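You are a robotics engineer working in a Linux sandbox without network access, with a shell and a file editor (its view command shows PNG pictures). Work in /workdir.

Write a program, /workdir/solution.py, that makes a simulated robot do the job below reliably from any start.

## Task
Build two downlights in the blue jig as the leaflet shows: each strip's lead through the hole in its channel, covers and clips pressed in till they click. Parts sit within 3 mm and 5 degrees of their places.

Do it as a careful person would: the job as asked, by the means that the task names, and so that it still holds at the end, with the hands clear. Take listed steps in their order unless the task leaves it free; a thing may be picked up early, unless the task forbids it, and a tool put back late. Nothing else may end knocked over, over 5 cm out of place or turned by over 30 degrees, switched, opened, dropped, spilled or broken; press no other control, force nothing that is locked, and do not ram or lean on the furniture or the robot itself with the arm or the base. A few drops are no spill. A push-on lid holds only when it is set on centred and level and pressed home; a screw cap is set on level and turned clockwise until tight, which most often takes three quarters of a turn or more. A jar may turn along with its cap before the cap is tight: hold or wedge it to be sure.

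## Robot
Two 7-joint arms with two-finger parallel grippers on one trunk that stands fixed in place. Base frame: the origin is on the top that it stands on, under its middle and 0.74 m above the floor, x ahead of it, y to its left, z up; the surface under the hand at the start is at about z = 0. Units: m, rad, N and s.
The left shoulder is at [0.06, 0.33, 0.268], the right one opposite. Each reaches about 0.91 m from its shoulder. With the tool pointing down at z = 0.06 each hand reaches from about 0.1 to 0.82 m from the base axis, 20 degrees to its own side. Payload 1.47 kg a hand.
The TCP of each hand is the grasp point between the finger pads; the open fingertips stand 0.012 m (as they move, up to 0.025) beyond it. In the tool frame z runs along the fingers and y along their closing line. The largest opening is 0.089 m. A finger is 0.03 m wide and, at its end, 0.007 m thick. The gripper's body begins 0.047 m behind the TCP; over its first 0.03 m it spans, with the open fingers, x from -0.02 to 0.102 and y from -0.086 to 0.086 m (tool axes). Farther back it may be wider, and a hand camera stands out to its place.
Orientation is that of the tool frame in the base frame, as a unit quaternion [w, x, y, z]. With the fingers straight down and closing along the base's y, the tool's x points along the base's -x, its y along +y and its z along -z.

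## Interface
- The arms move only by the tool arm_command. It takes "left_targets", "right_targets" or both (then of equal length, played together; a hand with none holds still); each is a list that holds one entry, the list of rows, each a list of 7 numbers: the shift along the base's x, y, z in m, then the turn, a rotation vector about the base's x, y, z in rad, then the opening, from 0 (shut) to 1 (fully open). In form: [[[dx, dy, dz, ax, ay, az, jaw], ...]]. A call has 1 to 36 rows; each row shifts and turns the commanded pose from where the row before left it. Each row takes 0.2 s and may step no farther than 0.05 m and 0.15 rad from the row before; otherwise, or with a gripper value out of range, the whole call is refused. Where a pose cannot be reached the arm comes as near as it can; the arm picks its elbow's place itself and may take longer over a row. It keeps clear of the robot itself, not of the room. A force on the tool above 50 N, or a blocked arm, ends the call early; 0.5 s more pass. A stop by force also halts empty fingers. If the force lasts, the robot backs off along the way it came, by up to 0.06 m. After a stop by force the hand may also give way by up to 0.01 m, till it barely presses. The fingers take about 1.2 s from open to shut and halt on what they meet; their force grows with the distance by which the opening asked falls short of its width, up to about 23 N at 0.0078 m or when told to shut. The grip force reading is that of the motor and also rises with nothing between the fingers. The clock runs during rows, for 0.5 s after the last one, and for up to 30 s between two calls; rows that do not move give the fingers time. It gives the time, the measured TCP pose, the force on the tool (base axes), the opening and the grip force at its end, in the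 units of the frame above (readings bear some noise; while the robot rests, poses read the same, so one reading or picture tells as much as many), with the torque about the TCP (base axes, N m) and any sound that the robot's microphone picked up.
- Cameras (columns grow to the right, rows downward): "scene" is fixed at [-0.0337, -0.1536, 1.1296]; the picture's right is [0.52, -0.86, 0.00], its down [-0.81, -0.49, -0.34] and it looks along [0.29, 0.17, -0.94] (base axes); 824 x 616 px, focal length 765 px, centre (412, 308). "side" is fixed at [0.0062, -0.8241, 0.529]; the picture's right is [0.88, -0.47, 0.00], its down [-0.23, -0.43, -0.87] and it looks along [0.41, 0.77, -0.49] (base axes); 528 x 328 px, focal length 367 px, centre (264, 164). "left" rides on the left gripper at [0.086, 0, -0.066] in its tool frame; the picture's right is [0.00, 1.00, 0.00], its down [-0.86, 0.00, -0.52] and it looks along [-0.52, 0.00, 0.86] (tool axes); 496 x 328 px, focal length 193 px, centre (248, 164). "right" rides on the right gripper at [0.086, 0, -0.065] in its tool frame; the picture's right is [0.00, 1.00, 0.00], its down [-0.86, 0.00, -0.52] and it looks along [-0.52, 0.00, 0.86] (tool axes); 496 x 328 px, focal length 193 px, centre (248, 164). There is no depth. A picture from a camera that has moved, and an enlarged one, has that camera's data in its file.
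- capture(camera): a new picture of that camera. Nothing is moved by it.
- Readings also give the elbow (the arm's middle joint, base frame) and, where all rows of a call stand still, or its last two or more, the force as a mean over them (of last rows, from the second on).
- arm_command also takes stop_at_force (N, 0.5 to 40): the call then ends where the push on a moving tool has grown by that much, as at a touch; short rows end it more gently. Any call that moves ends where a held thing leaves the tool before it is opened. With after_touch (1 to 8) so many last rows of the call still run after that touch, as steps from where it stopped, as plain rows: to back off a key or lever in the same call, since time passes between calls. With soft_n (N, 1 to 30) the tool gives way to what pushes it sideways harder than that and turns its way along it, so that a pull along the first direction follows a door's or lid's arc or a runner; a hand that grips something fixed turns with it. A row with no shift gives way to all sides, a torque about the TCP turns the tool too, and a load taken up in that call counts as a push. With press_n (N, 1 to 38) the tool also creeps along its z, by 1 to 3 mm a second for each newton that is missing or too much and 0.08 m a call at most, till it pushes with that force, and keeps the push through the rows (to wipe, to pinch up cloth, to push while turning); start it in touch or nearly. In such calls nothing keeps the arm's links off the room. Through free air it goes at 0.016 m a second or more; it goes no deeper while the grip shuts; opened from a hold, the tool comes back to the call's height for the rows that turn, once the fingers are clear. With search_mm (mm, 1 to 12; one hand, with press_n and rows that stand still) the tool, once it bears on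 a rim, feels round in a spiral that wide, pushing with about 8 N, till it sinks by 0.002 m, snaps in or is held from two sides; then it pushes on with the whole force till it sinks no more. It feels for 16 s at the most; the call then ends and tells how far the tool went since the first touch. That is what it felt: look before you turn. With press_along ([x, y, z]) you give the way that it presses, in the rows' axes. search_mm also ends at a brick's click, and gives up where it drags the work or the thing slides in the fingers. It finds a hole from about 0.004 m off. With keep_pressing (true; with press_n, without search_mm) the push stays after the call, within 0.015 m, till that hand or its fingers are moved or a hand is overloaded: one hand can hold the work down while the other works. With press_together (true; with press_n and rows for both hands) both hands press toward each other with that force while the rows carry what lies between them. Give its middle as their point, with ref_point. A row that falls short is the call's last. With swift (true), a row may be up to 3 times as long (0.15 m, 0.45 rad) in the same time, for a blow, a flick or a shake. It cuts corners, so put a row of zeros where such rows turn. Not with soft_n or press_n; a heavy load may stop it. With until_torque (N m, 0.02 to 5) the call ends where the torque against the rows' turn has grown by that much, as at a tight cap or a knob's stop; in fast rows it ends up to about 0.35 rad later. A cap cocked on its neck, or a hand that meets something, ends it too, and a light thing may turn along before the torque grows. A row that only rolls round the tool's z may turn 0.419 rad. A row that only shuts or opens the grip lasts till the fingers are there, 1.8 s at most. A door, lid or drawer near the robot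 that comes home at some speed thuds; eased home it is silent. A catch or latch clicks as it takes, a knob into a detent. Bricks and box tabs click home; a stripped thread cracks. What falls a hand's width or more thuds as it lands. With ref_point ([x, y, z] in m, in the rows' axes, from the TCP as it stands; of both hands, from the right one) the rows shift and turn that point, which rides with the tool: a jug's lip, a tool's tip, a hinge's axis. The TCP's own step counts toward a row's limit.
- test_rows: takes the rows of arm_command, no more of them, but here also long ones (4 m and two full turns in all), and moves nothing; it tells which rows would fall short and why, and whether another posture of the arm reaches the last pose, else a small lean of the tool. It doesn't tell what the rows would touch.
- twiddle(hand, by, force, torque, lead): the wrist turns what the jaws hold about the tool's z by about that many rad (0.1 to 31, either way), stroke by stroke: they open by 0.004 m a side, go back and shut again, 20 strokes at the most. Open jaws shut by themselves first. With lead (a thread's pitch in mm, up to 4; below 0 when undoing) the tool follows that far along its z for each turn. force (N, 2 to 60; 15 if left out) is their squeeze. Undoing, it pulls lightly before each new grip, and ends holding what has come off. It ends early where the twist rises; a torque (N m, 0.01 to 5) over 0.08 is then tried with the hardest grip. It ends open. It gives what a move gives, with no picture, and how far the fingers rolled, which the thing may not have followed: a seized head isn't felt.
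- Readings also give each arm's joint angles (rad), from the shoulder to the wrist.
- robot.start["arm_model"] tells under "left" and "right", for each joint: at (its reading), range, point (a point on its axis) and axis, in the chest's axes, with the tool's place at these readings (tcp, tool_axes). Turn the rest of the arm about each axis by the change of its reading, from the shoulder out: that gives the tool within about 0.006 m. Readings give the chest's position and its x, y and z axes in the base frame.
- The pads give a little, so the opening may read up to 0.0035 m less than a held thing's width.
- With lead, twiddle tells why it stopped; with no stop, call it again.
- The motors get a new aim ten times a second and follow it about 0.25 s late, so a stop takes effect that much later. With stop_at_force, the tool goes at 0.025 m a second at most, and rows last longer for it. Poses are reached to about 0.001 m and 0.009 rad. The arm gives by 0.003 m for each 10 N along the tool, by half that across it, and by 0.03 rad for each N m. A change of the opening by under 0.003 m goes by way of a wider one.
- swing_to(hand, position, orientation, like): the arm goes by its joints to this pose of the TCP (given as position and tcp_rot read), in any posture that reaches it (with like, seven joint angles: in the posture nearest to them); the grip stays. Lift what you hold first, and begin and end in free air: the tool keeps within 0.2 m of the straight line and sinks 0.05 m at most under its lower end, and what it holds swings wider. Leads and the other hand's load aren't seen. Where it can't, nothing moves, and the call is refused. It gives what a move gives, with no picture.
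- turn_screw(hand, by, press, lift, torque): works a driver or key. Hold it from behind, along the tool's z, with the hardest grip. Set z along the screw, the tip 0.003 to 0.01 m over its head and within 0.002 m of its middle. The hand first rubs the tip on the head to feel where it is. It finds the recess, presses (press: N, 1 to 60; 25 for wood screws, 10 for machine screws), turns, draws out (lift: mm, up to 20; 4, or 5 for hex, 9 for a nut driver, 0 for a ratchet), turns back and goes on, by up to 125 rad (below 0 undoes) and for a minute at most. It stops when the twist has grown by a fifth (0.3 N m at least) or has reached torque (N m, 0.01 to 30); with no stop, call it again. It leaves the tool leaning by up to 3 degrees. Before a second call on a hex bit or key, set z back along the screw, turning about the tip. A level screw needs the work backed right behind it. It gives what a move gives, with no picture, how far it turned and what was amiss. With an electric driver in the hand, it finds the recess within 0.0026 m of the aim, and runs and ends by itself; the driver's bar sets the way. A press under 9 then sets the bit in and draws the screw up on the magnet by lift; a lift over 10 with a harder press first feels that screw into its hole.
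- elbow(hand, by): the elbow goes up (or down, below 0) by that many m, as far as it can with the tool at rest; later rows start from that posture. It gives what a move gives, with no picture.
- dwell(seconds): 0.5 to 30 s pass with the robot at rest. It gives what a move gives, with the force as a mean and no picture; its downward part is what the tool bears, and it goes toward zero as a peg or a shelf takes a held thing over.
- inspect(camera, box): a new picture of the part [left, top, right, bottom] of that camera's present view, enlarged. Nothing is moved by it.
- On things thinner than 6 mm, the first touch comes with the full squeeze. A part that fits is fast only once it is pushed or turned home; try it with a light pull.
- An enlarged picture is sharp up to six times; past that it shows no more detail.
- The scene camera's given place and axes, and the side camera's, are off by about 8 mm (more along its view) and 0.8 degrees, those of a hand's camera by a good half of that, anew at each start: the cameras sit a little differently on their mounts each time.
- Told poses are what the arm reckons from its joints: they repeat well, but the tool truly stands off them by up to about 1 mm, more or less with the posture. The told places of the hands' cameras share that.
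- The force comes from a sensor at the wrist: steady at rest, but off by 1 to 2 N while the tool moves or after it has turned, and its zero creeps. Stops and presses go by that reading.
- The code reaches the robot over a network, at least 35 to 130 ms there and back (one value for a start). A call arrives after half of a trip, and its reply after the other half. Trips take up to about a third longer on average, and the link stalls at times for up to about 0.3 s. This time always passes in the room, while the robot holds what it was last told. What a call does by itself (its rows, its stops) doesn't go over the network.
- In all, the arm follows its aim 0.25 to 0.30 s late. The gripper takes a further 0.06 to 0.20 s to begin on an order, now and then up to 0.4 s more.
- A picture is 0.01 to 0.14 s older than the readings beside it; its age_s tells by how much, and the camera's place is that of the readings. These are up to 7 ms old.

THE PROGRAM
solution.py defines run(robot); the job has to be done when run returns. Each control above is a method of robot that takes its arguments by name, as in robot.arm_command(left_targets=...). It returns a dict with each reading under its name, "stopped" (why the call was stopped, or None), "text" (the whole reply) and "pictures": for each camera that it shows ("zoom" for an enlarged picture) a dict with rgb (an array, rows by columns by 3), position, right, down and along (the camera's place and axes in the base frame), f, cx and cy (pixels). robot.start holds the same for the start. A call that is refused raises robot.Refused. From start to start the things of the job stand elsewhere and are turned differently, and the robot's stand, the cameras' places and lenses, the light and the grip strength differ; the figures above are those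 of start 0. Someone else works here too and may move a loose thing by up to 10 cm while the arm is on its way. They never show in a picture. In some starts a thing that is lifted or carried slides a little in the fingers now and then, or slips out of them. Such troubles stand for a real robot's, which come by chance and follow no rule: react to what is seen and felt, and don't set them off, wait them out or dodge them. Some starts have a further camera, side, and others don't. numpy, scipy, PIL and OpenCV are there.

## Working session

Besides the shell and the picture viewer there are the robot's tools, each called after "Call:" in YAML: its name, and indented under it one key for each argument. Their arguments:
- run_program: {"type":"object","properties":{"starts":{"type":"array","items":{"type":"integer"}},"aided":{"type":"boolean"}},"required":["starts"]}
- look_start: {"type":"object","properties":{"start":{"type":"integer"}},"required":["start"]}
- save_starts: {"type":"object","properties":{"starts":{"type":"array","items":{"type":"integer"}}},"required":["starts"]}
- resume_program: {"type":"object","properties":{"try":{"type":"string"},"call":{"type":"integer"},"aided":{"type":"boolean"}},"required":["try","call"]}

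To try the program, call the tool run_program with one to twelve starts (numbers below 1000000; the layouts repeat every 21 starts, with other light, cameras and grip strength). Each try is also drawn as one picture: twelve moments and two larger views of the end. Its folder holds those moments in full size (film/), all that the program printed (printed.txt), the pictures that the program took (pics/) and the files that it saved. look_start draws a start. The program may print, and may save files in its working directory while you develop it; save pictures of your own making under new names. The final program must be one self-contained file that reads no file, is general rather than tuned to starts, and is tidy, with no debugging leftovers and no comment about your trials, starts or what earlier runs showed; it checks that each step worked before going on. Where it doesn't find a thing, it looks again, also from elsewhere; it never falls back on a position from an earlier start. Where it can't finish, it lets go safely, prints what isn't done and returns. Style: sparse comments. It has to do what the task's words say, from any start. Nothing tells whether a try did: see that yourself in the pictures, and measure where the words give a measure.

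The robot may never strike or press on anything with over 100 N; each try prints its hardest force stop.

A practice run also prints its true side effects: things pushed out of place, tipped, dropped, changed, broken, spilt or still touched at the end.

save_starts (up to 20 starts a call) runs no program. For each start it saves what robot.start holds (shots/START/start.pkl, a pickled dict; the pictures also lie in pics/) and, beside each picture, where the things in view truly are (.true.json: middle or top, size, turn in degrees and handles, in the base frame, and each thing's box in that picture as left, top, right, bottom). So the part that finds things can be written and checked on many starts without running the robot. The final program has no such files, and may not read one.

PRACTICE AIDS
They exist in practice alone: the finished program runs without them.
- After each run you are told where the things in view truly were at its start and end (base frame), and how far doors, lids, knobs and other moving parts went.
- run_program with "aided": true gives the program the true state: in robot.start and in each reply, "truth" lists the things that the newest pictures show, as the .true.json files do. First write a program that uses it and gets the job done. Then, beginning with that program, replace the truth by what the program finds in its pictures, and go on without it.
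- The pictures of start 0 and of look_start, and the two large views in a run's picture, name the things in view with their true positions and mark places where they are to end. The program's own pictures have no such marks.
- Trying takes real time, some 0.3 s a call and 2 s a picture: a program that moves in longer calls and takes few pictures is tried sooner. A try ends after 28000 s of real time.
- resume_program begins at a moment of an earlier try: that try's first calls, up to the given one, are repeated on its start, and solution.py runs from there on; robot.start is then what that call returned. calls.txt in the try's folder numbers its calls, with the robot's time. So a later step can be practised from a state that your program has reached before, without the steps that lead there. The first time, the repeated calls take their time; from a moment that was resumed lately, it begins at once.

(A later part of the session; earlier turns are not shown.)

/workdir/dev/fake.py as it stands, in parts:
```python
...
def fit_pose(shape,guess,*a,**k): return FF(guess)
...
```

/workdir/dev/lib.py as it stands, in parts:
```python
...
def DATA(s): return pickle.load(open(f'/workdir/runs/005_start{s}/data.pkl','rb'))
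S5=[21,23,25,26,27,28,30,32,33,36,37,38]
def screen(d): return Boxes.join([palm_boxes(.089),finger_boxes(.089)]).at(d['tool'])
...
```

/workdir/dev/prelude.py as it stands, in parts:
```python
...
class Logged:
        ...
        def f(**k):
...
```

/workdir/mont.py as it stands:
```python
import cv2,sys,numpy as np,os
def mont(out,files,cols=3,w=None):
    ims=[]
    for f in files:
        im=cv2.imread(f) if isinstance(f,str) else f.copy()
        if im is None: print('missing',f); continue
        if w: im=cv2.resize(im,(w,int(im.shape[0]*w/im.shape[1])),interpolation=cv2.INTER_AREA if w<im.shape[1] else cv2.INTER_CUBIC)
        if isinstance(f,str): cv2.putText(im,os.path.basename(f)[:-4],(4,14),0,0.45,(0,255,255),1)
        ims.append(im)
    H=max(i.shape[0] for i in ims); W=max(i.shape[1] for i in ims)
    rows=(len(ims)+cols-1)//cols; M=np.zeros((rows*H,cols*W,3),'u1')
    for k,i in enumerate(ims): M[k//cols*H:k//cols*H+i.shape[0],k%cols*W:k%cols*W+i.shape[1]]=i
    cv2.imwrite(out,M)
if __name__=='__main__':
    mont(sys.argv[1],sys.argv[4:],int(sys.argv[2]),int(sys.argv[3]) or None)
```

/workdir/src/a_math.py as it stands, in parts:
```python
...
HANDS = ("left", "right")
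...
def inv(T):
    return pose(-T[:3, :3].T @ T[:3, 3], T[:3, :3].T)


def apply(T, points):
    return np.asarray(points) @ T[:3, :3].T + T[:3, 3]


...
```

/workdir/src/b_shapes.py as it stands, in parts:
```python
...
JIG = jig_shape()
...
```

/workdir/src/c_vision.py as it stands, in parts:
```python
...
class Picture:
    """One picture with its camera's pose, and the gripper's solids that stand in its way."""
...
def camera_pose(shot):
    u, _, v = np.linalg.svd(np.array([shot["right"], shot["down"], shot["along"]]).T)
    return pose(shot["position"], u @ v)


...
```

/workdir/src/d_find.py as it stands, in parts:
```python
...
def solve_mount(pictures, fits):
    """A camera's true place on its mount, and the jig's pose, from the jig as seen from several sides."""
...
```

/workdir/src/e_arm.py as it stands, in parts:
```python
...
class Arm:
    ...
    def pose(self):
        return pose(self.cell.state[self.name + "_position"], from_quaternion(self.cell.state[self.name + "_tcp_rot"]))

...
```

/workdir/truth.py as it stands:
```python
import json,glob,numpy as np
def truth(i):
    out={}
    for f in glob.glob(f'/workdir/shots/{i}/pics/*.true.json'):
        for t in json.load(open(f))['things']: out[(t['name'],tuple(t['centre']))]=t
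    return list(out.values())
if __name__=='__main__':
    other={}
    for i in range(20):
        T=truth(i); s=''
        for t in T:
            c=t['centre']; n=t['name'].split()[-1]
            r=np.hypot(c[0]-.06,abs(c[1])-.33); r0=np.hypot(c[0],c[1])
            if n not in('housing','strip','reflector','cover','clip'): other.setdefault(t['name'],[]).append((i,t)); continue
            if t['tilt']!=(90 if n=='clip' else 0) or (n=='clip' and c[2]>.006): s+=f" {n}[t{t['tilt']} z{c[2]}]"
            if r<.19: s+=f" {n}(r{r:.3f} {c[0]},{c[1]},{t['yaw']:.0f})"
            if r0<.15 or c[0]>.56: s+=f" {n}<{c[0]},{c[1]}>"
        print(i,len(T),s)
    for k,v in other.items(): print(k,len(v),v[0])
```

```bash
cd /workdir && python3 - <<'E' 2>&1 | head -70
exec(open('/workdir/dev/lib.py').read())
D=DATA(23); print({d['tag'] for d in D}, D[0].keys())
CAL=pickle.load(open('dev/cal5.pkl','rb'))
allM=[]
for s in S5[:6]:
  D=DATA(s)
  for h in HANDS:
    ds=[d for d in D if d['hand']==h and d['tag'] not in('survey',)]
    M=np.array([(inv(d['tool'])@camera_pose(d['shot']))[:3,3] for d in D if d['hand']==h]); m=M.mean(0)
    P=[];F=[];E=[]
    for d in ds:
        p=Picture(d['shot'],CAL[s][h],screen(d)); f=fit_pose(JIG,CAL[s]['jig'+h],[p],reach=.002)
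        if f.support>.8 and f.count>80: P.append(p);F.append(f);E.append(apply(d['tool'],m)-p.told[:3,3])
    out=[]
    for al in (-2,-1,-.5,0,.5,1,2):
        Q=[copy.copy(p) for p in P]
        for q,e in zip(Q,E): q.told=pose(al*e)@q.told
        mo,j=solve_mount(Q,F)
        r=np.array([(q.told@mo@inv(q.T)@f.T-j)[:3,3] for q,f in zip(Q,F)])
        out.append(f"{al}:{np.sqrt((r**2).sum(1).mean())*1000:.2f}"+(str(np.round(j[:2,3]*1000,1)) if al in(0,1,-1) else ''))
    print(s,h,len(P),np.round(m*1000,1),np.round(M.std(0)*1000,1),*out)
E
```

```text
{'survey', 'wide', 'cal'} dict_keys(['tag', 'hand', 'shot', 'tool', 'truth', 'q'])
21 left 7 [ 85.6   0.4 -66. ] [0.6 0.4 0.3] -2:1.18 -1:0.92[277.6 119. ] -0.5:0.81 0:0.73[278.7 119.4] 0.5:0.69 1:0.69[279.8 119.8] 2:0.82
21 right 5 [ 86.1   0.3 -65.2] [0.2 0.2 0.1] -2:0.80 -1:0.57[279.8 119.5] -0.5:0.48 0:0.41[279.8 119.7] 0.5:0.39 1:0.42[279.8 119.9] 2:0.58
23 left 7 [ 85.3  -0.4 -66.1] [0.5 0.6 0.3] -2:1.21 -1:0.99[327.6  21.5] -0.5:0.92 0:0.87[328.8  20.8] 0.5:0.86 1:0.88[330.   20.2] 2:1.01
23 right 6 [ 85.7   0.3 -65.2] [0.3 0.2 0.2] -2:1.12 -1:0.87[328.2  19.3] -0.5:0.77 0:0.70[328.6  19.4] 0.5:0.67 1:0.68[328.9  19.6] 2:0.82
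25 left 7 [ 86.9  -0.2 -65.3] [0.4 0.4 0.2] -2:0.81 -1:0.66[332.3 169.8] -0.5:0.64 0:0.65[331.3 169.8] 0.5:0.69 1:0.77[330.2 169.7] 2:0.99
25 right 5 [ 85.9  -0.2 -65.2] [0.2 0.3 0.2] -2:0.62 -1:0.43[330.5 171.6] -0.5:0.35 0:0.29[330.5 171.1] 0.5:0.27 1:0.29[330.4 170.7] 2:0.43
26 left 7 [ 86.6   0.6 -65.4] [0.3 0.5 0.2] -2:1.04 -1:0.91[331.8 168.8] -0.5:0.91 0:0.94[331.2 169.6] 0.5:1.01 1:1.10[330.7 170.5] 2:1.36
26 right 5 [ 86.1  -0.2 -65.2] [0.2 0.2 0.1] -2:0.64 -1:0.43[330.7 170.8] -0.5:0.37 0:0.37[330.5 170.7] 0.5:0.41 1:0.50[330.2 170.6] 2:0.73
27 left 7 [ 85.8   1.  -65.7] [0.6 0.5 0.3] -2:0.75 -1:0.60[279.4  66.7] -0.5:0.60 0:0.65[279.8  67.9] 0.5:0.74 1:0.86[280.2  69.2] 2:1.14
27 right 6 [ 86.1   0.1 -64.9] [0.2 0.2 0.1] -2:0.89 -1:0.57[280.   69.4] -0.5:0.42 0:0.29[279.8  69.5] 0.5:0.23 1:0.28[279.6  69.6] 2:0.56
28 left 7 [ 86.8  -0.6 -65.1] [0.6 0.5 0.2] -2:1.38 -1:1.16[331.9  21.2] -0.5:1.07 0:1.00[330.7  20.5] 0.5:0.95 1:0.93[329.4  19.9] 2:0.98
28 right 6 [ 85.8  -0.4 -65.1] [0.3 0.3 0.2] -2:0.98 -1:0.68[328.8  20.9] -0.5:0.54 0:0.42[329.1  20.4] 0.5:0.34 1:0.33[329.4  19.9] 2:0.50
```

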